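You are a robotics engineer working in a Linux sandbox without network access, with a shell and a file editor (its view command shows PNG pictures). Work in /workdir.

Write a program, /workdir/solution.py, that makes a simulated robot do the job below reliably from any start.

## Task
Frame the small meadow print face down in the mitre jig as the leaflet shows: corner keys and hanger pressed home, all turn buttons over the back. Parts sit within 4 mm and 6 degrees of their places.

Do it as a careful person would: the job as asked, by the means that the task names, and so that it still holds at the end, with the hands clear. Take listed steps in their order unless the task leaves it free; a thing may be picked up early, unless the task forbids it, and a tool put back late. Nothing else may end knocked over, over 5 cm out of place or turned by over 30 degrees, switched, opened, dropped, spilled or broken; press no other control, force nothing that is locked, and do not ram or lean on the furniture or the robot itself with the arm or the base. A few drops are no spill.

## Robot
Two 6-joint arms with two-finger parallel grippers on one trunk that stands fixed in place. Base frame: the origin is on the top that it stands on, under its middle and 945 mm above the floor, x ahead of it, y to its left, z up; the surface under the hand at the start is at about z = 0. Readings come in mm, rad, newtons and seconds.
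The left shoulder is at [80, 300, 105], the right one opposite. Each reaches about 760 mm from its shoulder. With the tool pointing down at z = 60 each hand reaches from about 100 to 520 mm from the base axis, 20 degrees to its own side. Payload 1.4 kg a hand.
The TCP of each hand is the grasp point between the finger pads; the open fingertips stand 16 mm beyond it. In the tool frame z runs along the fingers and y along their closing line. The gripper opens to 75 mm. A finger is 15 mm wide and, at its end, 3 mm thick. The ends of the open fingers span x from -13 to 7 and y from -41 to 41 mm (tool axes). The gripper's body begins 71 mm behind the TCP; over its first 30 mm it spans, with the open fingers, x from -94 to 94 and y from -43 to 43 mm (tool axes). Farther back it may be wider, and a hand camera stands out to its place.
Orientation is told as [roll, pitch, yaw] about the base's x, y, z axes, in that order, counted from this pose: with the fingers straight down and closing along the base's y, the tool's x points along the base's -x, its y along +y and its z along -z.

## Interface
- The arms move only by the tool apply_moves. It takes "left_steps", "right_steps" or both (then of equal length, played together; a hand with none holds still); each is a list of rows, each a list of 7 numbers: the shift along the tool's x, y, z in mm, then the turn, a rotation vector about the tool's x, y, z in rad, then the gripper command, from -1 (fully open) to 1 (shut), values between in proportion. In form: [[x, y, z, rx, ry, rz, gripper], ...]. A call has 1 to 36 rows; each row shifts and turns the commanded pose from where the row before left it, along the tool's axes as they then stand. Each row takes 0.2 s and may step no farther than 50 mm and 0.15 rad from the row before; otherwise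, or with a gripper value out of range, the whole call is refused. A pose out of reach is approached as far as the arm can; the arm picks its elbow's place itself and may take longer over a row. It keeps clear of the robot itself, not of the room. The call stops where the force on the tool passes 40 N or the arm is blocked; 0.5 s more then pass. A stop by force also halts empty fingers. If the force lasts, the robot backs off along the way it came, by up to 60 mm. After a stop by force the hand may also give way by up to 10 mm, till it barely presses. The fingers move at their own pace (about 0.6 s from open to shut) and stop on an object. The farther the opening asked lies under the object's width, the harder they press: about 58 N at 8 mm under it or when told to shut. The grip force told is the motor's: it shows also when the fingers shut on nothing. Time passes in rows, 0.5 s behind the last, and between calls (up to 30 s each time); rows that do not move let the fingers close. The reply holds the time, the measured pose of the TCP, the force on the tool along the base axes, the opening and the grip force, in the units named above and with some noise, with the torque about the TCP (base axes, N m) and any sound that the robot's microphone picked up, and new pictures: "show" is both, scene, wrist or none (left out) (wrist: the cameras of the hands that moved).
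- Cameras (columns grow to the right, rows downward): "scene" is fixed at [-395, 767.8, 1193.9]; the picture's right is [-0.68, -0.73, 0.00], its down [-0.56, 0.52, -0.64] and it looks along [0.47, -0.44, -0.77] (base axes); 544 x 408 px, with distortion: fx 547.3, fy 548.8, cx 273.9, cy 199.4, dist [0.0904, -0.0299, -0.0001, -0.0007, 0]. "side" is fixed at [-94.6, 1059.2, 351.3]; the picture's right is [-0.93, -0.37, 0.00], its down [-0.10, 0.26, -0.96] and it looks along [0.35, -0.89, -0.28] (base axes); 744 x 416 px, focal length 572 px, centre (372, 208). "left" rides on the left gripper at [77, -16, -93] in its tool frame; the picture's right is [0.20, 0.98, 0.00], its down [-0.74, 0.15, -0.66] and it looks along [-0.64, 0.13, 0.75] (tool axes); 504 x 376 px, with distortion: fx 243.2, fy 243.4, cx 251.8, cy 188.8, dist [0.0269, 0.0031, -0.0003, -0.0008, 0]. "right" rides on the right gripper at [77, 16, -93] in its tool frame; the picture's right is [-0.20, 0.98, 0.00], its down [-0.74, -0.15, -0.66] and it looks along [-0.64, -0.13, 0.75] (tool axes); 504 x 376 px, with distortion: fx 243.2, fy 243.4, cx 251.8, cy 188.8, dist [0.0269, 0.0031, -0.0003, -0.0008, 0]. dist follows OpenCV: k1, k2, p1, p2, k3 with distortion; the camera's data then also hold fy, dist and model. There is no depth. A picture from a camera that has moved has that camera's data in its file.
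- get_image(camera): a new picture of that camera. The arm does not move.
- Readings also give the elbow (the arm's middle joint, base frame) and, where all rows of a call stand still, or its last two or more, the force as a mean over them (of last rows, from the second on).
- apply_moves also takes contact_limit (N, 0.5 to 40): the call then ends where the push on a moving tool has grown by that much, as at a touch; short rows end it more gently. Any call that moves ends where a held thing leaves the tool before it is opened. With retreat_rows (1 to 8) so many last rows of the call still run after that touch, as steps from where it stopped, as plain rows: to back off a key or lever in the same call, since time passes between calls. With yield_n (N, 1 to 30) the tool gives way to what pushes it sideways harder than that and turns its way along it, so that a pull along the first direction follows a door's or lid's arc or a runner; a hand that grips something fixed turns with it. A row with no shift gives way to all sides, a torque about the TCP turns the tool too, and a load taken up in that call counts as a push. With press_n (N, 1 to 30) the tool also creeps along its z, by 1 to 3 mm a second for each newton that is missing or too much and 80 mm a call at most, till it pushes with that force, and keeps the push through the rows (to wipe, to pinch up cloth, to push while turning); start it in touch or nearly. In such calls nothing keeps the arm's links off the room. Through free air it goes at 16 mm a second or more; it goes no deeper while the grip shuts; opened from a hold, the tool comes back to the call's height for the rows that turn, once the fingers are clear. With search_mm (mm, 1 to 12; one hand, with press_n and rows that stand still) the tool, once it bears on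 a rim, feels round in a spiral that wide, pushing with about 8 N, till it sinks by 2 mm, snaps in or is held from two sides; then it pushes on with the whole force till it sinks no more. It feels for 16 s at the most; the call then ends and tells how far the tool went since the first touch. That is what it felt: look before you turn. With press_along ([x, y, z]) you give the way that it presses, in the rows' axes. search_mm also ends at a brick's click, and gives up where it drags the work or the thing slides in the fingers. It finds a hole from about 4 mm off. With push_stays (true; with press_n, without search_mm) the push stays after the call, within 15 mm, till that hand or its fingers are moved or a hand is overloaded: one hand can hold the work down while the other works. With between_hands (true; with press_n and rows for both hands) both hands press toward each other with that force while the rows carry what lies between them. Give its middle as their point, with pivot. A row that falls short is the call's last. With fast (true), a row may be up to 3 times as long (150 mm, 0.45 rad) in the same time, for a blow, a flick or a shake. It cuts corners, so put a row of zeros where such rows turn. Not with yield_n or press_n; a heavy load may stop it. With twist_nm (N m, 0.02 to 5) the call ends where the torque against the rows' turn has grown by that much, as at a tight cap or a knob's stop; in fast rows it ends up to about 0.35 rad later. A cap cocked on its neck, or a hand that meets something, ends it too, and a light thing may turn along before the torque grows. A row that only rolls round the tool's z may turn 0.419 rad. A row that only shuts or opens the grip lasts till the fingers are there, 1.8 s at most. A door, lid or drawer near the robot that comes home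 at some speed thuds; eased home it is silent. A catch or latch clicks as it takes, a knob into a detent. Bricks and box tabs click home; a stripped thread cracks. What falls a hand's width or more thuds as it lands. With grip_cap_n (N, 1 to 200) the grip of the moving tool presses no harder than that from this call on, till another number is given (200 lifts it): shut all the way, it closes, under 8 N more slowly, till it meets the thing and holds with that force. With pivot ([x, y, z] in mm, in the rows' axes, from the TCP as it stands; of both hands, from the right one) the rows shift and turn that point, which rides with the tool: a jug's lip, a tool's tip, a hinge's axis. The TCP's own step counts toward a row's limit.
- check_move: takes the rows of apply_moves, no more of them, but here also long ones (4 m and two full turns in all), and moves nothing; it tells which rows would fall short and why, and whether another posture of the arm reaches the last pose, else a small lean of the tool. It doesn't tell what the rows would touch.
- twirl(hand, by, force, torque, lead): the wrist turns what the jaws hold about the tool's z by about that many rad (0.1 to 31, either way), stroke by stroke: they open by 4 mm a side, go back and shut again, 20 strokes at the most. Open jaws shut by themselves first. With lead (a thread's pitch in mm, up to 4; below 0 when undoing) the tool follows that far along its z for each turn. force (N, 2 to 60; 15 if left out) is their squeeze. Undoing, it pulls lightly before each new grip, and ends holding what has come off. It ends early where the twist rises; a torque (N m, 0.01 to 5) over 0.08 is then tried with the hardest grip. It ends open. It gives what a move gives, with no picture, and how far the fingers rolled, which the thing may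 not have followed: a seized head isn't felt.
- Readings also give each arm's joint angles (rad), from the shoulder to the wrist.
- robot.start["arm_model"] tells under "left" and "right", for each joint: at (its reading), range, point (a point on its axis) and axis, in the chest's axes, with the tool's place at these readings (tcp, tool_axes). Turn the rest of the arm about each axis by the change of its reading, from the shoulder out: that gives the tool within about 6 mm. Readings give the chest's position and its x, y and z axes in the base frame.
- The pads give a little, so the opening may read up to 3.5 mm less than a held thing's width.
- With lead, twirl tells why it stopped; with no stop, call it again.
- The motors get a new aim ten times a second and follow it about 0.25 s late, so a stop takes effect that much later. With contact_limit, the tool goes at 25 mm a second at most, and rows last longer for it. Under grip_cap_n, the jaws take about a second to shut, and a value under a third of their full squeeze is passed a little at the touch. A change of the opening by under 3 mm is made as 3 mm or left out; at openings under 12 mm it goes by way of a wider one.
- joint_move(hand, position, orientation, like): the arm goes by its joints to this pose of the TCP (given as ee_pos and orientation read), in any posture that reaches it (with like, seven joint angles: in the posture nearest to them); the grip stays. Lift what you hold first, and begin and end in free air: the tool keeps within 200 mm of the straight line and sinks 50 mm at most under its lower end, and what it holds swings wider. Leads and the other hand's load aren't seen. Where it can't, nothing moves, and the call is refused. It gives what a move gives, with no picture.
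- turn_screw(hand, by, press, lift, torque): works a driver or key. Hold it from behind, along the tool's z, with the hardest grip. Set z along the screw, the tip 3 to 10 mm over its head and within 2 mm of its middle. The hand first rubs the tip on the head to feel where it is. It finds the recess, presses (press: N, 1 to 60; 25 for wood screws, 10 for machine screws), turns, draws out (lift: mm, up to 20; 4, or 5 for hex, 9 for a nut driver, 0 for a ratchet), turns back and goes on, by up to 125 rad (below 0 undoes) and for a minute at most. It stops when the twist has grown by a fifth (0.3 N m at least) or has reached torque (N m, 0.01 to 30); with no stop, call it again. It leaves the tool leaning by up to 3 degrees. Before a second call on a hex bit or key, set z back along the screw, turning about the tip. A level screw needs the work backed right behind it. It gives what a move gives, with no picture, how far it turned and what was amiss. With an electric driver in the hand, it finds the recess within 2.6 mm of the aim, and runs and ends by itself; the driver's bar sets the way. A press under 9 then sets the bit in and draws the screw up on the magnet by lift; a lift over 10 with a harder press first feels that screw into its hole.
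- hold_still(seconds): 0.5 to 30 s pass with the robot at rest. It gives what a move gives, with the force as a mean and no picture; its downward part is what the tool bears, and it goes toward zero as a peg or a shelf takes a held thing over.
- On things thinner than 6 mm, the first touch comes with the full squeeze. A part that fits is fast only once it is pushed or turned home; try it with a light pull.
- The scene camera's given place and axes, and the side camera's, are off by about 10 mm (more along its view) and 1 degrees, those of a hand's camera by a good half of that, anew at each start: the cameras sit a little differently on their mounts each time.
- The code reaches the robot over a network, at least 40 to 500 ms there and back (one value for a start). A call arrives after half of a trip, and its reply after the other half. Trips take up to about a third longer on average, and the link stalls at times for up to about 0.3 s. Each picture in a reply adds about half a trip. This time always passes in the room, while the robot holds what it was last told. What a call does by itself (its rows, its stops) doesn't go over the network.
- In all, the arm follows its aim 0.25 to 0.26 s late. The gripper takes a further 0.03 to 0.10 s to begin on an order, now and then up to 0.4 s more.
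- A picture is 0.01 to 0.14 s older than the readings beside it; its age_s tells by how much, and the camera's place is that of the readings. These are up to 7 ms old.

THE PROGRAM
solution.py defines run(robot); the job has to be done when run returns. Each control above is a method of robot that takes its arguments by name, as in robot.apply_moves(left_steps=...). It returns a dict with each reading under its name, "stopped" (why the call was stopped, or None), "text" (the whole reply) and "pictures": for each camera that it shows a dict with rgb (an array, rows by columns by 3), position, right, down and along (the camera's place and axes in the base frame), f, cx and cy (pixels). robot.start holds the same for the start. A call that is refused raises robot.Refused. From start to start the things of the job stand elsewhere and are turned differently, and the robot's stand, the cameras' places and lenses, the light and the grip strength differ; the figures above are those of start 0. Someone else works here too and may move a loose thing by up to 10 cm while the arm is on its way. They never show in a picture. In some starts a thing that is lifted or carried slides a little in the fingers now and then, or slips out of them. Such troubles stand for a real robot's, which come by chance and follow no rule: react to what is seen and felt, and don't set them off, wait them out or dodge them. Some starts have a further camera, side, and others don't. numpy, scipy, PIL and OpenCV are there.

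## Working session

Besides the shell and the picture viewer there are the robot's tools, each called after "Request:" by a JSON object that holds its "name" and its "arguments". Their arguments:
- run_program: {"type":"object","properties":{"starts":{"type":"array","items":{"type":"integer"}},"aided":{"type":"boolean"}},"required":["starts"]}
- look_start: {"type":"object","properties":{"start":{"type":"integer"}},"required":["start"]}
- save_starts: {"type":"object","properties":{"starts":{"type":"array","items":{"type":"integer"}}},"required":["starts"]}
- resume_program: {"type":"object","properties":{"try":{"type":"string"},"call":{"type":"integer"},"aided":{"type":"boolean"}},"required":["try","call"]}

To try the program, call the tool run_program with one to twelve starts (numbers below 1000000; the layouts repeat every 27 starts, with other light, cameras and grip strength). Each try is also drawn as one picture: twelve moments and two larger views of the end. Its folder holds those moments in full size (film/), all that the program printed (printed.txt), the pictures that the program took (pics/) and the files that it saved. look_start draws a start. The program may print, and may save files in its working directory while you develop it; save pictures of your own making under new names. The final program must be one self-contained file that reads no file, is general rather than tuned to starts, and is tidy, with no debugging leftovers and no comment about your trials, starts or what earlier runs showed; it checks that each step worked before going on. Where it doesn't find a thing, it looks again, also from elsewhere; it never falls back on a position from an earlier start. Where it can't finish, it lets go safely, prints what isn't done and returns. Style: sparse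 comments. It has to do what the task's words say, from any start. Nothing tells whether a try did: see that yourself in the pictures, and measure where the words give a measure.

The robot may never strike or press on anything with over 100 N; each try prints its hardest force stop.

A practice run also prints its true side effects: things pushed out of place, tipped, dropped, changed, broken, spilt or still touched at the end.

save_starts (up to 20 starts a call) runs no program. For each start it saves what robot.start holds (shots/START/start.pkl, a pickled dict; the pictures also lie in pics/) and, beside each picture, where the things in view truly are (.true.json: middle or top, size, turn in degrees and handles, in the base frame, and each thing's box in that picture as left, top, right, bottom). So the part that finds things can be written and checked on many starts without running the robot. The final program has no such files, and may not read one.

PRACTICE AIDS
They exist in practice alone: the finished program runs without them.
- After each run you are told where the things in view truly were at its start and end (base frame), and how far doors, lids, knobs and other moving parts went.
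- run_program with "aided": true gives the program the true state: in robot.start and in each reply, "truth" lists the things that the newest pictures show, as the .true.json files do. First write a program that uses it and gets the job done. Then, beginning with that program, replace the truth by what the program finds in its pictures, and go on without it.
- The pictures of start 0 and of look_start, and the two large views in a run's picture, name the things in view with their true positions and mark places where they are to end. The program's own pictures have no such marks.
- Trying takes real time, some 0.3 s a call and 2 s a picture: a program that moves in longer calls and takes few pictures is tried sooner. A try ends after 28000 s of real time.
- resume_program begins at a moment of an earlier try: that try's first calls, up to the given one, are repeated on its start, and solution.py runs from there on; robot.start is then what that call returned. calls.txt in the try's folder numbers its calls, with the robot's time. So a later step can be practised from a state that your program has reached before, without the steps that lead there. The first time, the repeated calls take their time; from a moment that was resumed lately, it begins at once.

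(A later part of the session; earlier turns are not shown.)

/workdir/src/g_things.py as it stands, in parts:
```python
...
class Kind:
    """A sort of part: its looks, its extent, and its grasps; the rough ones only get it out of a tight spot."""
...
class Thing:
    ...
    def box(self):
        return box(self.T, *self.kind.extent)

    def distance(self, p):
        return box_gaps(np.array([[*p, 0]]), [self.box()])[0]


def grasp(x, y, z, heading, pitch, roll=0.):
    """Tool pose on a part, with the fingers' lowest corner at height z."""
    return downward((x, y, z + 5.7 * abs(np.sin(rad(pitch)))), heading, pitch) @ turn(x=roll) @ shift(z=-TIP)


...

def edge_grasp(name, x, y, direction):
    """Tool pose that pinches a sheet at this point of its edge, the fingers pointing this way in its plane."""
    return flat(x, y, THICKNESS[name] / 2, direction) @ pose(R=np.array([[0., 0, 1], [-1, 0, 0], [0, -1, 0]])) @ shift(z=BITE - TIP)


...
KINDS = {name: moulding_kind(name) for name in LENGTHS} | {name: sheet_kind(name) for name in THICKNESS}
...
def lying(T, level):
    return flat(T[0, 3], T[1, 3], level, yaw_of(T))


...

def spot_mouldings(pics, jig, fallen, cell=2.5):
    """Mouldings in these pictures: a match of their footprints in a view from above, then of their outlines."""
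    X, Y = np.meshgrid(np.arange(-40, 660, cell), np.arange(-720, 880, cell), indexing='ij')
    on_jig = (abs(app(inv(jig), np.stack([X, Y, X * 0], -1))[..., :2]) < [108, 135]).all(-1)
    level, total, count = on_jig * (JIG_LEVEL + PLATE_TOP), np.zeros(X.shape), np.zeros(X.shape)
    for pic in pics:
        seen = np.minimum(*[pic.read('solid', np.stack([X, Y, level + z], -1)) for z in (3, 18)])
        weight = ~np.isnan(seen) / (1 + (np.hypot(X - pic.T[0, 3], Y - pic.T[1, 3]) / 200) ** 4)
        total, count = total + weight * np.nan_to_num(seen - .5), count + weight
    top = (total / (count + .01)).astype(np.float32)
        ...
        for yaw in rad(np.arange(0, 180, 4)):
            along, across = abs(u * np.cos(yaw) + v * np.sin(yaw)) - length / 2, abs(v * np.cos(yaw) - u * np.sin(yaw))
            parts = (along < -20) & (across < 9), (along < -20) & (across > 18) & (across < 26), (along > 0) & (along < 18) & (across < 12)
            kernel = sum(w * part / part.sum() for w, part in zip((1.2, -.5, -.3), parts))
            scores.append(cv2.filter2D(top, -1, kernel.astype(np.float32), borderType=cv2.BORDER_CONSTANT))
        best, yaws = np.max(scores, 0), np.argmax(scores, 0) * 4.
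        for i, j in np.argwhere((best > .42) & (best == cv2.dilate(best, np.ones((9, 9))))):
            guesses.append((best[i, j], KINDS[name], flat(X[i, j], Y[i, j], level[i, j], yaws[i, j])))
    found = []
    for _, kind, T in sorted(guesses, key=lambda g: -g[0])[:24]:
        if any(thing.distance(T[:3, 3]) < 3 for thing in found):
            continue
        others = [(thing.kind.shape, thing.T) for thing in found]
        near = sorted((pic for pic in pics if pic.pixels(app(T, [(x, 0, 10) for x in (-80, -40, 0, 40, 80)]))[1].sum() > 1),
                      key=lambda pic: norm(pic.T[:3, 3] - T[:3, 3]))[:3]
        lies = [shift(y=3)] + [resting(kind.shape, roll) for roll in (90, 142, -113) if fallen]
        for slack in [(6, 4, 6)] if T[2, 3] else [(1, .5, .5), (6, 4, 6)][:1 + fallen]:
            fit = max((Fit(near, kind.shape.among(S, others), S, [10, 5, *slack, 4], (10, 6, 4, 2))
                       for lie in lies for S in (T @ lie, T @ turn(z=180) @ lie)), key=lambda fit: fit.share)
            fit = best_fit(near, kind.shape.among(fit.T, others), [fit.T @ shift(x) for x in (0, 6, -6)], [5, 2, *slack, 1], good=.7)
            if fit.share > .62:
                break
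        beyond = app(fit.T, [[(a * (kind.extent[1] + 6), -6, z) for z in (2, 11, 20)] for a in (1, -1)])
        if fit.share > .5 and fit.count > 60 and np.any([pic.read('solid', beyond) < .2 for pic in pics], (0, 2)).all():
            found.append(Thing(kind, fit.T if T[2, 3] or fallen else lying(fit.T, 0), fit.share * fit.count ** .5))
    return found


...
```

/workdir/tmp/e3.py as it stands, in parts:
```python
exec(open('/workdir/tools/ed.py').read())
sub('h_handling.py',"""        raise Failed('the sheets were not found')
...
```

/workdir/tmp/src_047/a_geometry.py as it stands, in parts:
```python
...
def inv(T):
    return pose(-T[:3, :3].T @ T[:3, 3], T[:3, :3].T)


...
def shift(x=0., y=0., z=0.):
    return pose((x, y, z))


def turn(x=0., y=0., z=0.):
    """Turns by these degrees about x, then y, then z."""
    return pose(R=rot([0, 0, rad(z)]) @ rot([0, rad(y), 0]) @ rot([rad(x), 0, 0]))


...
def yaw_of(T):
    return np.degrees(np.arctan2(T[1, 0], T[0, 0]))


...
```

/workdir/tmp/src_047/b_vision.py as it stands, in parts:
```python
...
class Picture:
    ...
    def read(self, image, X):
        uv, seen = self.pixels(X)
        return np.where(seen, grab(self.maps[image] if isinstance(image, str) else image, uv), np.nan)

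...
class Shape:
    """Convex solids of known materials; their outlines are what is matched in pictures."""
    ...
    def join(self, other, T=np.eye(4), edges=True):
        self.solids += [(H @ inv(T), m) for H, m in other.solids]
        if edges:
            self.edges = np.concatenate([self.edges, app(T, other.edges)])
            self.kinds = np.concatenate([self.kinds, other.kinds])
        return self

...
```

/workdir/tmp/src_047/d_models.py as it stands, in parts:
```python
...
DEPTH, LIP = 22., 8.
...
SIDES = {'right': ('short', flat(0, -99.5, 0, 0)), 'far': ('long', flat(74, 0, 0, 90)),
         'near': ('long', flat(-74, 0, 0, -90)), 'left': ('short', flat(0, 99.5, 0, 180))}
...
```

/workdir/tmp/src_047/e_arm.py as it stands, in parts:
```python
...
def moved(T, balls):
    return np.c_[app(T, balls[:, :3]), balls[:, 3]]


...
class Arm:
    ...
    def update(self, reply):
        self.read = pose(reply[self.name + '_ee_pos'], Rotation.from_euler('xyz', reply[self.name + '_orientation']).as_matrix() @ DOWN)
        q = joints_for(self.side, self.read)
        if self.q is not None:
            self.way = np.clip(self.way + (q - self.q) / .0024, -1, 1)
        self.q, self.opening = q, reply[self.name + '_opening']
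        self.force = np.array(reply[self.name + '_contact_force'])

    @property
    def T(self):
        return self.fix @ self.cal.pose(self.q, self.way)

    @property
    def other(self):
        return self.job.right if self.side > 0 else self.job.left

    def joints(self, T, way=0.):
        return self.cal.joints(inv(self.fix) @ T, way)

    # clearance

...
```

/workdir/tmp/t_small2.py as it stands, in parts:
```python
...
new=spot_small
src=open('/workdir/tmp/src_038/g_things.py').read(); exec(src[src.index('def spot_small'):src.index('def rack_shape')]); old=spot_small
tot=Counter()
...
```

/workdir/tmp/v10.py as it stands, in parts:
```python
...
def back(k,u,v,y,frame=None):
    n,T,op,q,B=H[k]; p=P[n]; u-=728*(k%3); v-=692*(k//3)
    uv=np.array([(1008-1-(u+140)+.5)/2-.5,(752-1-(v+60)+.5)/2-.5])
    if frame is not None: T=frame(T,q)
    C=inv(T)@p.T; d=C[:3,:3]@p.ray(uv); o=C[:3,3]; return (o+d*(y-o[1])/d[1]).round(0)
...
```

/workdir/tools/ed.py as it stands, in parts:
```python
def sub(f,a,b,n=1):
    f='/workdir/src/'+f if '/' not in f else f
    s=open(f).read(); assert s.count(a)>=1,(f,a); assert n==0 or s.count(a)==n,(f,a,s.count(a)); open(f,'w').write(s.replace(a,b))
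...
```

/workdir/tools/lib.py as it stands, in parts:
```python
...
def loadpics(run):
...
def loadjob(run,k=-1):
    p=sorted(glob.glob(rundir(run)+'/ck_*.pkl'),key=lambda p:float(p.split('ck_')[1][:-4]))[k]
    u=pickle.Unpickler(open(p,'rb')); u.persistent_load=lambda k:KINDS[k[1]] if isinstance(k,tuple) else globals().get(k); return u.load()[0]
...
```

View /workdir/tmp/a.png

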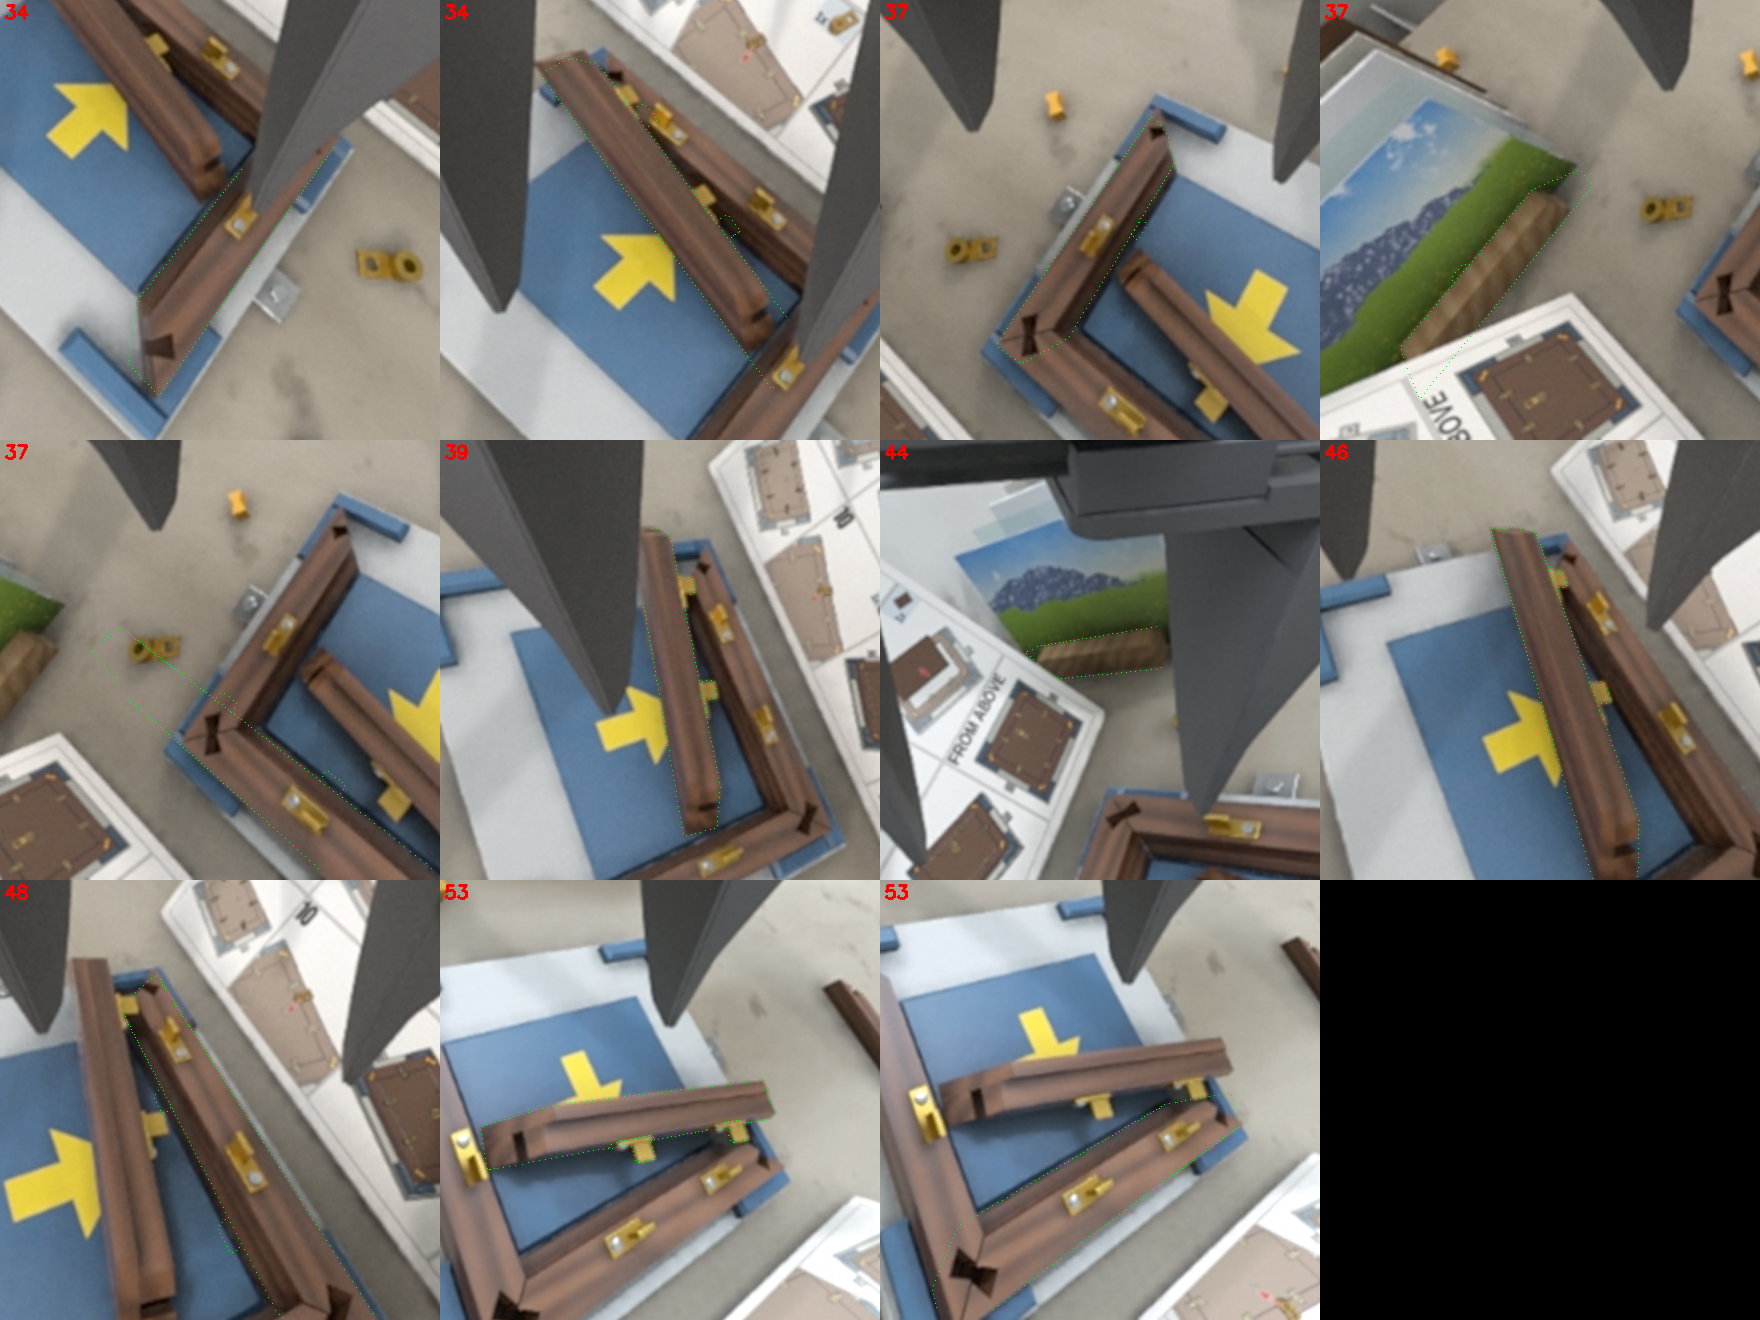

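```bash
cd /workdir && grep -c rolled runs/*/log.txt | grep -v ':0'; echo; grep -H "slipped out" runs/*/log.txt | grep TROUBLE | cut -c1-120; ls dev; cat src/b_vision.py
```

```text
runs/045_start78/log.txt:2
runs/046_start94/log.txt:2
runs/048_start118/log.txt:8

runs/038_start27/log.txt:[249 p44] TROUBLE something slipped out of the left hand
runs/038_start78/log.txt:[93 p26] TROUBLE something slipped out of the left hand
runs/042_start27/log.txt:[136 p29] TROUBLE something slipped out of the left hand
runs/042_start27/log.txt:[956 p124] TROUBLE something slipped out of the right hand
runs/046_start94/log.txt:[153 p33] TROUBLE something slipped out of the right hand
runs/047_start107/log.txt:[193 p36] TROUBLE something slipped out of the left hand
runs/048_start118/log.txt:[176 p32] TROUBLE something slipped out of the left hand
runs/048_start119/log.txt:[205 p41] TROUBLE something slipped out of the left hand
runs/048_start122/log.txt:[524 p77] TROUBLE something slipped out of the right hand
base.py
e1.py
e2.py
e3.py
e4.py
full.py
jigcal.py
kincal.py
kincal2.py
kincal3.py
vis0.py
x1.py
x2.py
x3.py
x30.py
x31.py
x32.py
x35.py
x36.py
x37.py
x38.py
x4.py
x43.py
x44.py
x45.py
x5.py
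x6.py
x7.py
# ---------------------------------------------------------------- pictures and model fitting

def grab(im, uv):
    shape = uv.shape[:-1]
    uv = uv.reshape(shape[0], -1, 2).astype(np.float32)
    out = cv2.remap(im, uv[..., 0], uv[..., 1], cv2.INTER_LINEAR, borderMode=cv2.BORDER_REPLICATE)
    return out.reshape(shape + im.shape[2:])


def covered(D, balls):
    """Which rays from the origin meet one of these balls (x, y, z, radius)."""
    C = balls[:, :3]
    return (D @ C.T / norm(D, axis=-1)[..., None] > np.sqrt(np.maximum((C * C).sum(1) - balls[:, 3] ** 2, 0))).any(-1)


class Picture:
    """A hand camera's picture, with maps of how much each pixel looks like each material."""

    def __init__(self, data, mount, opening, T=np.eye(4)):
        self.f = np.array([data['f'], data.get('fy', data['f'])])
        self.c = np.array([data['cx'], data['cy']])
        self.k = np.array(data.get('dist', np.zeros(5)), float)
        self.T, self.mount, self.opening = T, mount, opening
        self.im = data['rgb'].astype(np.float32)
        self.size = np.array(self.im.shape[1::-1])
        own = self.hand_mask()
        grey = np.median(self.im[cv2.erode(own, np.ones((15, 15))) > 0], 0) + 4
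        self.hidden = cv2.dilate(own, np.ones((7, 7))).astype(np.float32)
        smooth = (cv2.GaussianBlur(self.im, (0, 0), .7) + 4) * grey.mean() / grey * [.985, .985, 1.03]
        r, g, b = np.log(smooth).transpose(2, 0, 1).astype(np.float32)
        self.red, self.warm, self.light = r - g, g - b, g - np.log(grey.mean())
        yellow = np.maximum(ramp(g - b, .42, .62) * ramp(r - g, .62, .52), ramp(g - b - 1.5 * abs(r - g), .1, .2)) * ramp(r - g, -.15, -.05)
        self.maps = {
            'blue': ramp(b - r, .2, .36),
            'yellow': yellow,
            'wood': ramp(r - g - .7 * np.clip(g - b, -.06, .1), .075, .155) * (1 - yellow),
            'finger': ramp(self.light, .62, .42) * ramp(np.hypot(r - g, g - b + .04), .2, .12),
        }
        self.maps['solid'] = self.maps['wood'] + yellow
        self.maps['metal'] = 1 - self.maps['solid']
        self.maps['slot'], self.maps['paper'] = -self.light, 2 * self.light
        glare = ramp(cv2.GaussianBlur(self.im, (0, 0), .7).max(2), 205, 225) * ramp(g - b, -.02, .02)
        pale = np.maximum(glare, .45 * ramp(g - b, .12, .26))
        self.maps['brass'] = np.maximum(yellow, pale * cv2.dilate(cv2.erode(yellow, np.ones((2, 2))), np.ones((25, 25))))

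    def project(self, X):
        x, y = X[..., 0] / X[..., 2], X[..., 1] / X[..., 2]
        r, k = np.minimum(x * x + y * y, 3), self.k
        g = 1 + r * (k[0] + r * (k[1] + r * k[4]))
        return np.stack([x * g + 2 * k[2] * x * y + k[3] * (r + 2 * x * x),
                         y * g + k[2] * (r + 2 * y * y) + 2 * k[3] * x * y], -1) * self.f + self.c

    def ray(self, uv):
        uv = np.asarray(uv, float)
        X = np.concatenate([(uv - self.c) / self.f, np.ones(uv.shape[:-1] + (1,))], -1)
        for _ in range(4):
            X[..., :2] += (uv - self.project(X)) / self.f
        return X

    def on_level(self, uv, z):
        d = self.ray(uv) @ self.T[:3, :3].T
        return self.T[:3, 3] + d * ((z - self.T[2, 3]) / np.minimum(d[..., 2:], -1e-3))

    def pixels(self, X):
        """Pixels of points in the base frame, and which of them are in sight."""
        C = app(inv(self.T), X)
        front = C[..., 2] > 15
        C[..., 2] = np.maximum(C[..., 2], 15)
        uv = self.project(C)
        return uv, front & (uv > 3).all(-1) & (uv < self.size - 4).all(-1) & (grab(self.hidden, uv) < .5)

    def read(self, image, X):
        uv, seen = self.pixels(X)
        return np.where(seen, grab(self.maps[image] if isinstance(image, str) else image, uv), np.nan)

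    def hand_mask(self):
        mask = np.zeros(self.im.shape[:2], np.uint8)
        parts = [(P + [0, self.opening / 2, 0]) * [1, s, 1] for P in FINGER_PARTS for s in (1, -1)]
        parts.append(np.array([(x, y, z) for x, z in ((9, -58), (9, -90), (-60, -58), (-60, -100))
                               for y in (-self.opening / 2 - 27, self.opening / 2 + 27)]))
        for P in parts:
            uv = self.project(app(inv(self.mount), P))
            cv2.fillConvexPoly(mask, cv2.convexHull(uv.round().astype(np.int32)), 1)
        return mask

    def hide(self, balls):
        D = self.ray(np.stack(np.meshgrid(np.arange(2, self.size[0], 4), np.arange(2, self.size[1], 4)), -1))
        mask = covered(D, moved(inv(self.T), balls)).astype(np.float32)
        self.hidden = np.maximum(self.hidden, cv2.resize(mask, tuple(self.size)))

    def blobs(self, material, least):
        mask = (self.maps[material] > .5) & (self.hidden < .5)
        n, labels, stats, _ = cv2.connectedComponentsWithStats(mask.astype(np.uint8))
        return [np.argwhere(labels == i)[:, ::-1].astype(float) for i in range(1, n) if stats[i, 4] >= least]


def hull(V):
    e = ConvexHull(V).equations
    return e[np.unique(e.round(4), axis=0, return_index=True)[1]]


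def cast(H, origin, D, grow=0.):
    """Distance along each ray to a convex solid."""
    d = D @ H[:, :3].T
    t = -(H[:, :3] @ origin + H[:, 3] - grow) / np.where(abs(d) < 1e-9, 1e-9, d)
    near, far = np.where(d < 0, t, -np.inf).max(-1), np.where(d >= 0, t, np.inf).min(-1)
    return np.where((near < far) & (near > 0), near, np.inf)


def ring(points, z):
    return [(x, y, z) for x, y in points]


def rect(x0, x1, y0, y1, inset=0.):
    (x0, x1), (y0, y1) = sorted((x0, x1)), sorted((y0, y1))
    return [(x0 + inset, y0 + inset), (x1 - inset, y0 + inset), (x1 - inset, y1 - inset), (x0 + inset, y1 - inset)]


def circle(r, x=0., y=0., n=16):
    return [(x + r * np.cos(a), y + r * np.sin(a)) for a in np.arange(n) * 2 * np.pi / n]


def prism(points, z0, z1):
    return ring(points, z0), ring(points, z1)


class Shape:
    """Convex solids of known materials; their outlines are what is matched in pictures."""

    def __init__(self):
        self.edges, self.kinds, self.solids = np.zeros((0, 2, 3)), np.array([], str), []

    def add(self, material, *rings, edges=True):
        rings = [np.array(r, float) for r in rings]
        self.solids.append((hull(np.vstack(rings)), material))
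        if edges:
            E = [(r[i - 1], r[i]) for r in rings for i in range(len(r))]
            E += [pair for a, b in zip(rings, rings[1:]) for pair in zip(a, b)]
            self.edges = np.concatenate([self.edges, [e for e in E if norm(e[1] - e[0]) > .1]])
            self.kinds = np.concatenate([self.kinds, [material] * (len(self.edges) - len(self.kinds))])
        return self

    def join(self, other, T=np.eye(4), edges=True):
        self.solids += [(H @ inv(T), m) for H, m in other.solids]
        if edges:
            self.edges = np.concatenate([self.edges, app(T, other.edges)])
            self.kinds = np.concatenate([self.kinds, other.kinds])
        return self

    def among(self, T, others):
        """This shape at T, together with the solids of other (shape, pose) pairs that may hide it."""
        scene = Shape().join(self)
        for shape, at in others:
            scene.join(shape, inv(T) @ at, False)
        return scene

    def seen_material(self, T, D):
        """Material met by camera rays D; T takes the shape into the camera's frame."""
        origin, D = inv(T)[:3, 3], D @ T[:3, :3]
        depth = [cast(H, origin, D) for H, _ in self.solids] + [np.full(len(D), 1e9)]
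        return np.array([m for _, m in self.solids] + ['none'])[np.argmin(depth, 0)]

    def outline(self, pic, T, gap=3.):
        """Visible points where a material ends: points, pixels, outward normals, their edges' numbers."""
        ends = app(T, self.edges)
        ends[..., 2] = np.maximum(ends[..., 2], 15)
        count = np.clip(norm(pic.project(ends[:, 1]) - pic.project(ends[:, 0]), axis=1) / gap, 1, 100).astype(int)
        i = np.repeat(np.arange(len(count)), count)
        t = np.concatenate([(np.arange(n) + .5) / n for n in count])
        along = self.edges[i, 1] - self.edges[i, 0]
        X = self.edges[i, 0] + along * t[:, None]
        C = app(T, X)
        C[:, 2] = np.maximum(C[:, 2], 1)
        uv = pic.project(C)
        d = pic.project(C + along @ T[:3, :3].T * 1e-4) - uv
        N = d[:, ::-1] * [1, -1] / (norm(d, axis=1)[:, None] + 1e-12)
        ok = (C[:, 2] > 15) & (uv > 4).all(1) & (uv < pic.size - 5).all(1) & (grab(pic.hidden, uv) < .5)
        origin = inv(T)[:3, 3]
        depth = norm(X - origin, axis=1)
        for H, _ in self.solids:
            ok[ok] = cast(H, origin, (X[ok] - origin) / depth[ok, None], -.03) > depth[ok] - .4
        X, uv, N, i = X[ok], uv[ok], N[ok], i[ok]
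        a, b, far_a, far_b = [self.seen_material(T, pic.ray(uv + k * N)) == self.kinds[i] for k in (-.3, .3, -2, 2)]
        ok = (a != b) & (far_a == a) & (far_b == b)
        return X[ok], uv[ok], (N * np.where(a, 1, -1)[:, None])[ok], i[ok]


def find_edges(pic, uv, N, kinds, reach, avoid_hand=True):
    """Seeks along each normal for the step at which the material ends."""
    ks = np.arange(-reach - 3, reach + 3.01, .5)
    P = uv[:, None] + ks[None, :, None] * N[:, None]
    side = N[:, None, ::-1] * [1, -1]
    colour = (grab(pic.im, P) + grab(pic.im, P + side) + grab(pic.im, P - side)) / 3
    step = norm(colour[:, 8:-4] - colour[:, 4:-8], axis=2)
    inside = np.zeros(P.shape[:2], np.float32)
    for kind in set(kinds):
        inside[kinds == kind] = grab(pic.maps[kind], P[kinds == kind]) if kind in pic.maps else -.1 * ks
    score = np.sqrt(step) * np.clip(inside[:, 2:-10] - inside[:, 11:-1], 0, 1) * np.exp(-.5 * (ks[6:-6] / reach) ** 2)
    if avoid_hand:
        score *= grab(pic.hidden, P[:, 6:-6]) < .5
    score[:, 1:-1] *= (step[:, 1:-1] >= step[:, 2:]) & (step[:, 1:-1] > step[:, :-2])
    k, j = score[:, 1:-1].argmax(1) + 1, np.arange(len(uv))
    a, b, c = step[j, k - 1], step[j, k], step[j, k + 1]
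    offset = ks[6:-6][k] + np.clip(.25 * (a - c) / np.minimum(a - 2 * b + c, -1e-6), -.5, .5)
    return score[j, k] > 1.3, uv + offset[:, None] * N


class Fit:
    """Pose of a shape in some pictures; slack is the expected error in x, y, z (mm) and about them (degrees)."""

    def __init__(self, pics, shape, T, slack, reaches=(10, 6, 3, 2)):
        slack = np.r_[slack[:3], rad(slack[3:])]
        free = slack > 0
        x = np.zeros(free.sum())
        self.T, self.share, self.count = T, 0., 0

        def posed(x):
            v = np.zeros(6)
            v[free] = x
            return T @ twist(v)

        for reach in reaches:
            found, sought, met, weights = [], [], [], []
            for pic in pics:
                X, uv, N, i = shape.outline(pic, inv(pic.T) @ posed(x))
                if len(X):
                    kinds = shape.kinds[i]
                    ok, at = find_edges(pic, uv, N, kinds, reach)
                    weights += list(1 / (.1 * np.bincount(i[ok])[i[ok]] + .2))  # the points of one edge err together
                    found.append((pic, inv(pic.T), X[ok], N[ok], at[ok]))
                    sought += list(kinds)
                    met += list(kinds[ok])
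            if sum(len(f[2]) for f in found) < 8:
                self.share, self.count = 0., 0
                return

            def errors(x):
                P = posed(x)
                return np.concatenate([((pic.project(app(C @ P, X)) - at) * N).sum(1) for pic, C, X, N, at in found])

            x, r, self.information = robust_fit(errors, x, reach / 4, slack[free], weights=np.array(weights))
            self.T, self.count = posed(x), int((abs(r) < 1).sum())
            met = np.array(met)[abs(r) < 1]
            self.share = min([self.count / len(sought)] + [((met == k).sum() + 8) / sought.count(k) + .1 for k in set(sought)])


def best_fit(pics, shape, starts, slack, reaches=(6, 4, 3, 2), good=.85):
    """The first good fit from these starting poses, or else the best."""
    best = None
    for T in starts:
        fit = Fit(pics, shape, T, slack, reaches)
        best = fit if best is None or fit.share > best.share + .02 and fit.count > .8 * best.count else best
        if best.share > good:
            break
    return best


# ---------------------------------------------------------------- the gripper as its camera sees it

FINGER_OUTER = np.array([(5.2, 3.67, 12.1), (5.4, 7.49, -10.4), (5.4, 8.59, -14.4), (5.7, 17.86, -37), (5.2, 24, -50.8)])
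FINGER_INNER = np.array([(3.5, .56, 15.2), (-5.7, .6, 15.5), (-9.5, .59, 11.9), (-18.7, .5, .9), (-34.5, 1.56, -16.6),
                         (-50.3, 2.6, -34.7)])
FINGER_PARTS = [np.array([(5.5, 0, 16), (-6, 0, 16), (5.5, 3, 16), (-6, 3, 16), (5.5, 0, -14), (5.5, 8.6, -14),
                          (-32, 1, -14), (-32, 6, -14)]),
                np.array([(5.5, 0, -14), (5.5, 8.6, -14), (-32, 1, -14), (5.5, 1, -62), (5.5, 25, -62), (5.5, 24, -50),
                          (-72, 3, -58)])]
TIP = 16.


def nominal_mount(side):
    along = np.array([-.644, .133 * side, .753])
    right = np.array([along[1], -along[0], 0]) / norm(along[:2])
    along /= norm(along)
    return pose((77, -16 * side, -93), np.stack([right, np.cross(along, right), along], 1))


def fit_mount(pics, side):
    """The camera's pose on the gripper, from the outlines of the empty fingers."""
    x, t = np.zeros(6), (np.arange(12)[:, None] + .5) / 12
    for reach in (45, 30, 20, 10, 5, 3, 2):
        found, T = [], inv(nominal_mount(side) @ twist(x))
        for pic, sign, (line, out) in itertools.product(pics, (1, -1), ((FINGER_OUTER, 1), (FINGER_INNER, -1))):
            line = (line + [0, pic.opening / 2, 0]) * [1, sign, 1]
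            X = np.vstack([a + (b - a) * t for a, b in zip(line, line[1:])])
            uv = pic.project(app(T, X))
            d = pic.project(app(T, X + np.repeat(np.diff(line, axis=0), len(t), 0) * 1e-3)) - uv
            N = d[:, ::-1] * [1, -1] / norm(d, axis=1)[:, None]
            N *= np.sign(N[:, :1]) * sign * out
            ok, at = find_edges(pic, uv, N, np.full(len(X), 'finger'), reach, False)
            ok &= (at > 2).all(1) & (at < pic.size - 3).all(1)
            found.append((pic, X[ok], N[ok], at[ok]))

        def errors(x):
            T = inv(nominal_mount(side) @ twist(x))
            return np.concatenate([((pic.project(app(T, X)) - at) * N).sum(1) for pic, X, N, at in found])

        x, r, H = robust_fit(errors, x, reach / 4, np.r_[[6.] * 3, [.015] * 3] / max(1, reach / 5))
    return nominal_mount(side) @ twist(x), (abs(r) < 1).sum() / (216 * len(pics))
```

```bash
cd /workdir && for r in 045_start78 046_start94 047_start107 048_start119 048_start122; do echo == $r; grep -n -A14 -E "slipped out|restored" runs/$r/log.txt | grep -E "TROUBLE|ridge|rolled|plan|refit|restored" | cut -c1-150; done; cat dev/x45.py; cat dev/x44.py | head -40
```

```text
== 045_start78
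== 046_start94
31:[153 p33] TROUBLE something slipped out of the right hand
34-[162 p35] refit 0.61 151 [-2.89 -2.26 -0.81 -0.    0.02  1.13]
35-[165 p35] ridge [ 0.13  0.26  2.76 -0.    0.02 -0.2 ] [ 5.  -4.8  1.4]
36-[166 p35] rolled [34.16 -2.98 -2.12 -0.01  0.07  0.04] [ 3.2 -3.4  1.1]
41-[189 p41] refit 0.81 87 [-10.06   7.74   0.08  -0.12  -0.15  -1.97]
42-[192 p41] ridge [ 0.75 -1.44  3.74  0.22 -0.08  0.1 ] [-1.1  0.4  1.8]
43-[193 p41] rolled [32.98 -6.71 -2.9   0.25 -0.31 -0.12] [ 4.3 -3.1  1.5]
44-[194 p41] plan long [330.76 -11.71  20.23] 2.46 right 0 [373.91 -85.35  12.  ] 89.82 True
== 047_start107
51:[193 p36] TROUBLE something slipped out of the left hand
52-[197 p37] plan long [379.56 121.67  15.19] 4.2 left 15 [374.38 115.3   12.  ] 89.93 True
54-[200 p38] refit 0.92 226 [-2.66 -0.17  0.94 -0.12  0.08  0.19]
65-[226 p41] refit 0.87 367 [ 0.51  0.46  2.03 -0.7   0.13 -0.21]
== 048_start119
56:[205 p41] TROUBLE something slipped out of the left hand
57-[212 p43] plan short [416.69 536.24   0.32] 12.47 left 1 [299.66 138.74  17.1 ] -104.98 False
58-[215 p44] refit 0.96 195 [ 0.02 -1.08  0.7  -0.18  0.16  0.08]
64-[231 p45] plan short [299.   139.04  17.1 ] 2.0 left 5 [299.64 214.24  12.  ] -179.98 True
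66-[234 p46] refit 0.89 185 [-2.65 -1.18 -1.14 -0.25 -0.12  0.03]
== 048_start122
195:[524 p77] TROUBLE something slipped out of the right hand
FROM='038_start78/'+os.path.basename(sorted(glob.glob('/workdir/runs/038_start78/ck_*'))[0])
def body(job):
    job.fallen = True; job.rack = None; job.left.gap = OPEN
    for a in job.arms: a.renew_aim()
    job.left.lift(40)
    job.lay_mouldings()
    print('laid')
def run(robot): dev_run(robot, Framer, body)
FROM='042_start53/ck_1168.1.pkl'
def body(job):
    thing = job.left.load; job.left.load = None; job.left.gap = 30; job.right.gap = OPEN
    for a in job.arms: a.renew_aim()
    job.put(thing, job.jig @ shift(z=12)); thing.placed = True
    job.seat('print')
    print('seated')
def run(robot): dev_run(robot, Framer, body)
```

```bash
cd /workdir && sed -n 175,250p runs/048_start122/log.txt | grep -v anchor | cut -c1-160; echo; sed -n '/956 p124/,$p' runs/042_start27/log.txt | grep -v anchor | head -30 | cut -c1-160; grep -l "left the tool" runs/*/log.txt
```

```text
[485 p74] slot 0.89 54 [ 0.5   0.15 -0.01  0.    0.    0.14]
[490 p74] offset [ 0.14 -0.62  0.88 -0.48 -0.4   0.1 ] [-0.2 -1.2  1.1]
[492 p75] hold 1.0 21 [ 0.31 -0.03 -0.07 -0.    0.03 -0.  ]
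[492 p75] slot 0.96 43 [ 0.19 -0.39  0.04  0.    0.    0.5 ]
[493 p75] dip 0 [0.02 0.23 0.  ] 4.27
[494 p75] dipped [-0.2   0.02  0.  ] -3.61 [-1.65 20.76  5.91 -5.67  1.17  0.52] [0.5 1.1 1. ]
[495 p75] offset [ 0.1  -0.15 -2.27 -0.24  0.14 -0.03] [ 1.7 -4.4  1.1]
[495 p75] offset [ 0.1  -0.15 -2.27 -0.24  0.14 -0.03] [ 1.7 -4.4  1.1]
[499 p75] tips [-1.47  1.05 -0.1  -0.23 -0.05  0.21] [-1.   4.5  0.1]
[502 p75] push 12.0 [ 0.3 -2.6  8.1] [225.53  13.12  35.77] False
[503 p75] ODD apply_moves {} {'heard': 'snap'}
[503 p75] push 24.0 [ 0.6 -4.4 13.8] [225.68  12.97  34.01] True
[506 p75] home
[507 p75] CHECKPOINT set_keys t 909.4
[512 p76] rack 0.55 283 [ 448.23 -213.76   -1.98] 1.8
[512 p76] draw glazing 16 [3, 4, 9, 10, 11, 16, 17, 18, 23, 24, 25]
[515 p77] racked 0.76 98 [ 0.    0.01  1.39 -0.    0.2  -0.  ] -1.17
[523 p77] grip 1.1 [-0.04  0.03 -0.52  0.09 -0.04 -0.07] [-0.5  0.   0.7]
[524 p77] ODD apply_moves {} {'stopped': 'stopped in row 6 (right hand): the held thing left the tool; the commanded pose is now the measured one', 'stopped in 
[524 p77] TROUBLE something slipped out of the right hand
[530 p78] rack 0.56 285 [ 448.39 -214.64   -1.81] 1.6
[530 p78] draw glazing 23 [3, 4, 9, 10, 11, 16, 17, 18, 23, 24, 25]
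[533 p79] racked 0.57 81 [ 0.06 -0.12  2.    0.63 -0.3   0.  ] -2.08
[536 p79] grip 1.1 [-0.18  0.8  -0.83 -0.2  -0.06 -0.08] [5.2 2.6 1.6]
[537 p79] drawn [-6.  -1.8 -3.6]
[538 p79] handover [np.float64(45.5), np.float64(45.6), np.float64(45.6)]
[548 p79] taken 0.8 1.1 [ 0.73  0.06  0.41 -0.35 -0.11  0.29] [ 1.2  0.6 -0.5] [3.2 1.3 1.9]
[551 p79] CHECKPOINT handed glazing t 996.0
[557 p80] sheet 0.97 116 [ -0.51 -12.61  -1.97   0.59  -0.07  -0.2 ]
[560 p81] sheet 0.87 131 [ 0.19  0.23 -0.48  0.   -0.14 -0.12]
[564 p81] settled [-63.13 -82.57  23.72  63.86 -83.68  24.18]
[568 p81] settled [-62.73 -83.95  19.65  64.25 -85.76  19.76]
[572 p81] settled [-63.54 -85.47  14.46  63.43 -88.41  14.15]
[576 p81] settled [-62.06 -84.12   6.42  64.89 -87.52   6.75]
[578 p82] sheet 0.91 90 [-0.32  0.21  1.27 -0.13  0.09 -0.32]
[578 p82] edge [-62.49  64.46] [-84.17 -87.91] [8.03 7.9 ] [-0.5 -0.3  0.5]
[581 p83] sheet 0.97 118 [ 0.21  0.15 -0.85  0.34 -0.06  0.31]
[585 p83] settled [-63.01 -82.61  23.22  63.99 -82.77  23.8 ]
[589 p83] settled [-62.21 -83.03  18.37  64.79 -83.51  18.35]
[593 p83] settled [-61.64 -86.04  13.97  65.34 -87.28  12.58]
[597 p83] settled [-62.41 -86.17   9.5   64.58 -88.14   8.48]
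[599 p84] sheet 0.94 103 [ 0.13 -1.1   0.81  0.19  0.05  0.  ]
[599 p84] edge [-62.4   64.58] [-87.59 -89.53] [9.85 8.73] [0.9 0.4 0.1]
[601 p84] ramp 5.66 [-0.6   0.73 -2.3   0.42 -0.07  0.27] [26.32 82.63 29.45 26.22 60.11 49.27]
[605 p85] bare 0 38 [0.56 0.73 0.93 1.   1.   1.  ]
[608 p86] rack 0.58 287 [ 448.54 -215.21   -1.57] 1.61
[608 p86] draw mount 16 [2, 3, 4, 9, 10, 11, 16, 17, 18, 23, 24, 25]
[611 p87] racked 0.66 129 [-0.17  0.23 -1.58 -0.28  3.27 -0.02] 4.98
[618 p87] grip 1.0 [ 0.44 -0.24  0.93 -0.01  0.59 -0.03] [ 0.  -0.6 -0.7]
[619 p87] drawn [-6.2 -0.2 -3.2]
[620 p87] handover [np.float64(55.2), np.float64(55.3), np.float64(55.3)]
[629 p87] taken 1.0 1.0 [ 0.29 -1.06  0.77  0.12 -0.22  0.16] [-0.7 -0.6  1. ] [ 0.5 -0.8  1. ]
[632 p87] CHECKPOINT handed mount t 1129.3
[638 p88] sheet 1.0 200 [-0.08  0.48  0.29  0.24 -0.13 -0.09]
[641 p89] sheet 0.99 259 [-0.39  0.09  0.65  0.01  0.31 -0.03]
[643 p89] settled [-63.37 -83.51  25.01  63.63 -84.19  24.98]
[647 p89] settled [-63.55 -84.33  17.29  63.43 -86.07  16.18]
[651 p89] settled [-61.75 -85.52  16.98  65.24 -87.06  16.12]
[655 p89] settled [-62.31 -86.37  10.9   64.66 -89.13  10.33]
[657 p90] sheet 0.98 242 [ 0.3  -0.09 -0.26 -0.07 -0.2  -0.07]
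[657 p90] edge [-62.44  64.52] [-86.31 -89.38] [10.72 10.25] [1.8 1.4 0.7]
[659 p90] ramp 19.85 [ 0.24 -1.44 -2.41  0.32 -0.04 -0.42] [26.42 71.04 30.62 26.62 48.24 50.12]
[663 p91] bare 0 38 [0.34 0.39 0.56 0.77 0.89 0.92]
[666 p92] rack 0.89 247 [ 448.4  -215.63   -1.44] 1.67
[666 p92] draw print 16 [3, 4, 5, 6, 10, 11, 12, 13, 16, 17, 18, 19, 20, 23, 24, 25, 26, 27]

[956 p124] ODD apply_moves {} {'stopped': 'stopped in row 6 (right hand): the held thing left the tool; the commanded pose is now the measured one', 'stopped in
[956 p124] TROUBLE something slipped out of the right hand
[960 p125] patch [ 352.63 -371.47    7.  ]
[963 p126] plan hanger [ 336.9  -369.21    0.  ] 11.28 right 2 [322.18 114.95  34.  ] 0.2 True
[966 p127] refit 0.99 105 [ 0.82  0.08  1.89  0.07 -0.79  0.04]
[970 p128] refit 0.99 100 [-0.22 -0.3   1.68  0.06 -1.36  0.03]
[976 p128] grip 16.7 [-0.54  0.27  0.03 -0.09 -0.06  0.23]
[981 p129] hold 0.9 46 [-0.96 -0.03  0.29  0.   -1.07 -1.72]
[981 p129] post 1.0 32 [-0.16  0.66  0.    0.    0.    0.  ]
[982 p129] offset [ 0.15 -0.76 -0.68  0.1   0.19 -0.01] [-2.6 -5.  -0.6]
[984 p130] hold 0.88 43 [ 0.32 -0.06  0.22  0.01 -0.5  -0.96]
[984 p130] post 1.0 32 [-0.31  0.63  0.    0.    0.    0.  ]
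[1003 p130] dip 18 [0.15 0.31 0.  ] 5.36
[1004 p130] dipped [ 0.18 -0.04  0.  ] -0.1 [ 1.96 10.92  0.61  0.7  -2.82  0.1 ] [-0.9 -1.9  0.5]
[1005 p130] offset [ 0.13  0.08  4.07  0.25 -0.18  0.12] [2.2 4.7 3.4]
[1007 p130] offset [ 4.14  5.03  4.61  1.53 -1.25 -0.04] [-1.7 -2.2  0.7]
[1013 p130] offset [-0.82 -0.37  0.25 -0.29  0.24 -0.22] [-0.3 -1.1 -1.4]
[1015 p131] hold 0.89 41 [ 0.87 -0.06  0.58  0.   -0.17  1.  ]
[1015 p131] post 1.0 32 [-0.16 -0.87  0.    0.    0.    0.  ]
[1017 p131] dip 1 [-0.07  0.02  0.  ] 5.79
[1018 p131] dipped [ 0.38 -0.4   0.  ] 0.05 [-0.06  9.25  5.24 -3.82 -2.26 -1.02] [-2.8 -2.1  1.2]
[1019 p131] offset [ 0.04 -0.22  3.51  0.23 -0.61  0.12] [-0.1  1.7  1.8]
[1021 p131] offset [ 4.06  5.13  5.32  1.22 -1.23 -0.03] [2.6 4.9 3.3]
[1023 p131] offset [ 1.15  0.72 -0.01  0.18 -0.37  0.07] [2.5 2.7 0.7]
[1025 p132] hold 0.92 47 [ 0.04 -0.01 -0.01  0.   -0.39 -0.12]
[1025 p132] post 1.0 32 [-1.01 -0.71  0.    0.    0.    0.  ]
[1027 p132] dip 1 [ 0.09 -0.21  0.  ] 3.42
[1028 p132] dipped [1.   1.09 0.  ] 0.69 [ -1.22  12.68 -12.76   4.92   0.37   0.02] [-1.1 -1.1  1.4]
[1029 p132] offset [ 0.75  1.55  4.83  0.84  0.03 -0.06] [2.  3.3 3.3]
[1031 p132] offset [ 3.42  4.16  4.98  1.56 -1.    0.06] [1.3 1.7 1.8]
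runs/024_start2/log.txt
runs/038_start27/log.txt
runs/038_start78/log.txt
runs/042_start27/log.txt
runs/046_start94/log.txt
runs/047_start107/log.txt
runs/048_start118/log.txt
runs/048_start119/log.txt
runs/048_start122/log.txt
```

```bash
cd /workdir && grep -H -B2 "left the tool" runs/*/log.txt | grep -v anchor | cut -c1-135
```

```text
runs/024_start2/log.txt-[954 p117] refit 1.0 106 [-0.72  0.44  1.18 -0.   -0.45 -0.22]
runs/024_start2/log.txt-[958 p117] grip 16.7 [ 0.49 -0.34  0.18 -0.23  0.14  0.13]
runs/024_start2/log.txt:[959 p117] ODD apply_moves {} {'stopped': 'stopped in row 5 (right hand): the held thing left the tool; the com
--
runs/024_start2/log.txt-  File "solution.py", line 700, in send
runs/024_start2/log.txt-    raise Short(f"the {self.name} arm was stopped: {reply['stopped'] or 'out of reach'}")
runs/024_start2/log.txt:<run_path>.Short: the right arm was stopped: stopped in row 5 (right hand): the held thing left the tool; the c
--
runs/024_start2/log.txt-  File "solution.py", line 700, in send
runs/024_start2/log.txt-    raise Short(f"the {self.name} arm was stopped: {reply['stopped'] or 'out of reach'}")
runs/024_start2/log.txt:<run_path>.Short: the right arm was stopped: stopped in row 5 (right hand): the held thing left the tool; the c
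--
runs/038_start27/log.txt-[242 p44] refit 0.86 219 [ 1.27 -0.29 -0.64  0.24 -0.11  0.17]
runs/038_start27/log.txt-[247 p44] grip 23.2 [ 0.06 -0.48 -0.92 -0.32 -0.22  0.17]
runs/038_start27/log.txt:[249 p44] ODD apply_moves {} {'stopped': 'stopped in row 6 (left hand): the held thing left the tool; the comm
--
runs/038_start78/log.txt-[89 p26] refit 0.84 157 [ 1.03  0.85 -0.23  0.07  0.17  0.02]
runs/038_start78/log.txt-[92 p26] grip 23.1 [ 0.55 -0.31 -0.33 -0.01  0.02  0.03]
runs/038_start78/log.txt:[93 p26] ODD apply_moves {} {'stopped': 'stopped in row 6 (left hand): the held thing left the tool; the comma
--
runs/042_start27/log.txt-[129 p29] refit 0.98 261 [-0.52 -1.21 -0.28 -0.03 -0.18 -0.13]
runs/042_start27/log.txt-[134 p29] grip 23.2 [-0.58  0.19  0.62  0.03  0.35 -0.27]
runs/042_start27/log.txt:[136 p29] ODD apply_moves {} {'stopped': 'stopped in row 8 (left hand): the held thing left the tool; the comm
--
runs/042_start27/log.txt-[946 p124] refit 0.99 94 [-0.95  0.01  1.34  0.01 -0.82  0.01]
runs/042_start27/log.txt-[955 p124] grip 15.8 [-1.11  0.38 -1.37 -0.23 -0.2  -0.14]
runs/042_start27/log.txt:[956 p124] ODD apply_moves {} {'stopped': 'stopped in row 6 (right hand): the held thing left the tool; the co
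--
runs/046_start94/log.txt-[146 p33] refit 0.99 261 [ 1.5   0.25 -0.16  0.16  0.07 -0.05]
runs/046_start94/log.txt-[151 p33] grip 23.2 [ 0.01 -0.4   1.7   0.18  0.23  0.06]
runs/046_start94/log.txt:[153 p33] ODD apply_moves {} {'stopped': 'stopped in row 11 (right hand): the held thing left the tool; the co
--
runs/047_start107/log.txt-[185 p36] refit 0.96 211 [ 0.84  0.18 -0.39 -0.13 -0.12  0.09]
runs/047_start107/log.txt-[192 p36] grip 23.0 [-0.53  0.22 -0.26 -0.12 -0.19  0.15]
runs/047_start107/log.txt:[193 p36] ODD apply_moves {} {'stopped': 'stopped in row 6 (left hand): the held thing left the tool; the com
--
runs/048_start118/log.txt-[167 p32] refit 0.9 233 [ 1.98  0.91 -1.02 -0.08 -0.03 -0.18]
runs/048_start118/log.txt-[175 p32] grip 23.3 [ 0.79  0.12 -0.01 -0.02  0.38  0.57]
runs/048_start118/log.txt:[176 p32] ODD apply_moves {} {'stopped': 'stopped in row 6 (left hand): the held thing left the tool; the com
--
runs/048_start119/log.txt-[196 p41] refit 0.92 180 [ 0.5   2.08  0.35  0.1   0.12 -0.28]
runs/048_start119/log.txt-[204 p41] grip 23.1 [-0.7   0.25 -0.15  0.27 -0.33 -0.2 ]
runs/048_start119/log.txt:[205 p41] ODD apply_moves {} {'stopped': 'stopped in row 6 (left hand): the held thing left the tool; the com
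--
runs/048_start122/log.txt-[515 p77] racked 0.76 98 [ 0.    0.01  1.39 -0.    0.2  -0.  ] -1.17
runs/048_start122/log.txt-[523 p77] grip 1.1 [-0.04  0.03 -0.52  0.09 -0.04 -0.07] [-0.5  0.   0.7]
runs/048_start122/log.txt:[524 p77] ODD apply_moves {} {'stopped': 'stopped in row 6 (right hand): the held thing left the tool; the co
```

```bash
cd /workdir && cp -r src tmp/src_048 && python - <<'E'
exec(open('tools/ed.py').read())
sub('g_things.py','''def edge_grasp(name, x, y, direction):''','''def side_kind(kind, lie, lean):
    """A moulding in the frame of its lie on one side, from which it leans by some degrees; it is held by its face and back."""
    half, ease = kind.extent[1], shift(z=15) @ turn(x=np.sign(-lean) * max(0, abs(lean) - 26)) @ shift(z=-15)
    grasps = [(abs(pitch) / 12, ease @ grasp(x, 0, 13, heading, pitch))
              for x in ((8,) if kind.name == 'long' else (-28, 44)) for heading in (0, 180) for pitch in (0, 12, 25, 38, -10)]
    return Kind(kind.name, Shape().join(kind.shape, inv(lie)), (-half, half, -11, 11, 0, 30), moved(inv(lie), kind.balls), DEPTH, (), grasps)


def edge_grasp(name, x, y, direction):''')
sub('g_things.py','''def spot_mouldings(pics, jig, fallen, cell=2.5):
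    """Mouldings in these pictures:''','''def spot_mouldings(pics, jig, placed, fallen, cell=2.5):
    """Loose mouldings in these pictures:''')
sub('g_things.py','''    found = []
    for _, kind, T in sorted(guesses''','''    found = list(placed)
    for _, kind, T in sorted(guesses''')
sub('g_things.py','''        if fit.share > .5 and fit.count > 60 and np.any([pic.read('solid', beyond) < .2 for pic in pics], (0, 2)).all():
            found.append(Thing(kind, fit.T if T[2, 3] or fallen else lying(fit.T, 0), fit.share * fit.count ** .5))
    return found''','''        if fit.share > (.62 if fit.T[2, 2] < .7 else .5) and fit.count > 60 and \\
                np.any([pic.read('solid', beyond) < .2 for pic in pics], (0, 2)).all():
            found.append(Thing(kind, fit.T if T[2, 3] or fallen else lying(fit.T, 0), fit.share * fit.count ** .5))
    return found[len(placed):]''')
sub('g_things.py','''    def distance(self, p):''','''    @property
    def middle(self):
        return inv(self.box()[0])[:3, 3]

    def distance(self, p):''')
E
cat > tmp/t118.py <<'E'
exec(open('tools/lib.py').read())
job=loadjob('048_start118',-1); P=loadpics('048_start118')
placed=[Thing(KINDS[n],job.jig@s) for n,s in list(SIDES.values())[:2]]
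for idx in ([33],[33,34],[35],[36],[36,37],[39],[41],[41,42],[41,42,44],[46],[48],[50],[53],[55],[58],[58,59,60]):
    pics=[P[i] for i in idx]; t0=time.time()
    f=spot_mouldings(pics,job.jig,placed,True)
    print(idx,round(time.time()-t0,1))
    for t in f:
        R=t.T[:3,:3]; print('   ',t.kind.name,t.middle,'yaw',round(yaw_of(t.T),1),'roll',round(np.degrees(np.arctan2(R[2,1],R[2,2])),1),'pitch',round(np.degrees(np.arcsin(R[2,0])),1),round(t.score,1))
E
python tmp/t118.py
```

```text
[33] 4.8
[33, 34] 10.7
[35] 5.6
[36] 5.1
[36, 37] 9.3
[39] 5.5
    long [329.65 148.5   34.69] yaw 78.4 roll 88.9 pitch -0.0 8.4
[41] 3.3
[41, 42] 6.1
    short [ 451.14 -162.67    8.42] yaw 154.3 roll -112.4 pitch 15.6 5.1
[41, 42, 44] 7.4
[46] 2.1
    long [327.22 147.42  35.02] yaw 77.1 roll 88.0 pitch 0.4 10.7
[48] 3.0
[50] 2.6
[53] 2.9
    long [328.35 145.62  36.43] yaw 78.5 roll 90.2 pitch 0.3 7.6
    short [367.05 503.08   9.77] yaw 2.6 roll 0.0 pitch -0.1 7.9
[55] 2.5
    short [366.83 502.82  10.26] yaw 2.0 roll 0.1 pitch -0.2 7.7
[58] 2.2
[58, 59, 60] 6.6
    short [366.46 503.7   10.61] yaw 2.0 roll -0.0 pitch -0.0 7.8
```

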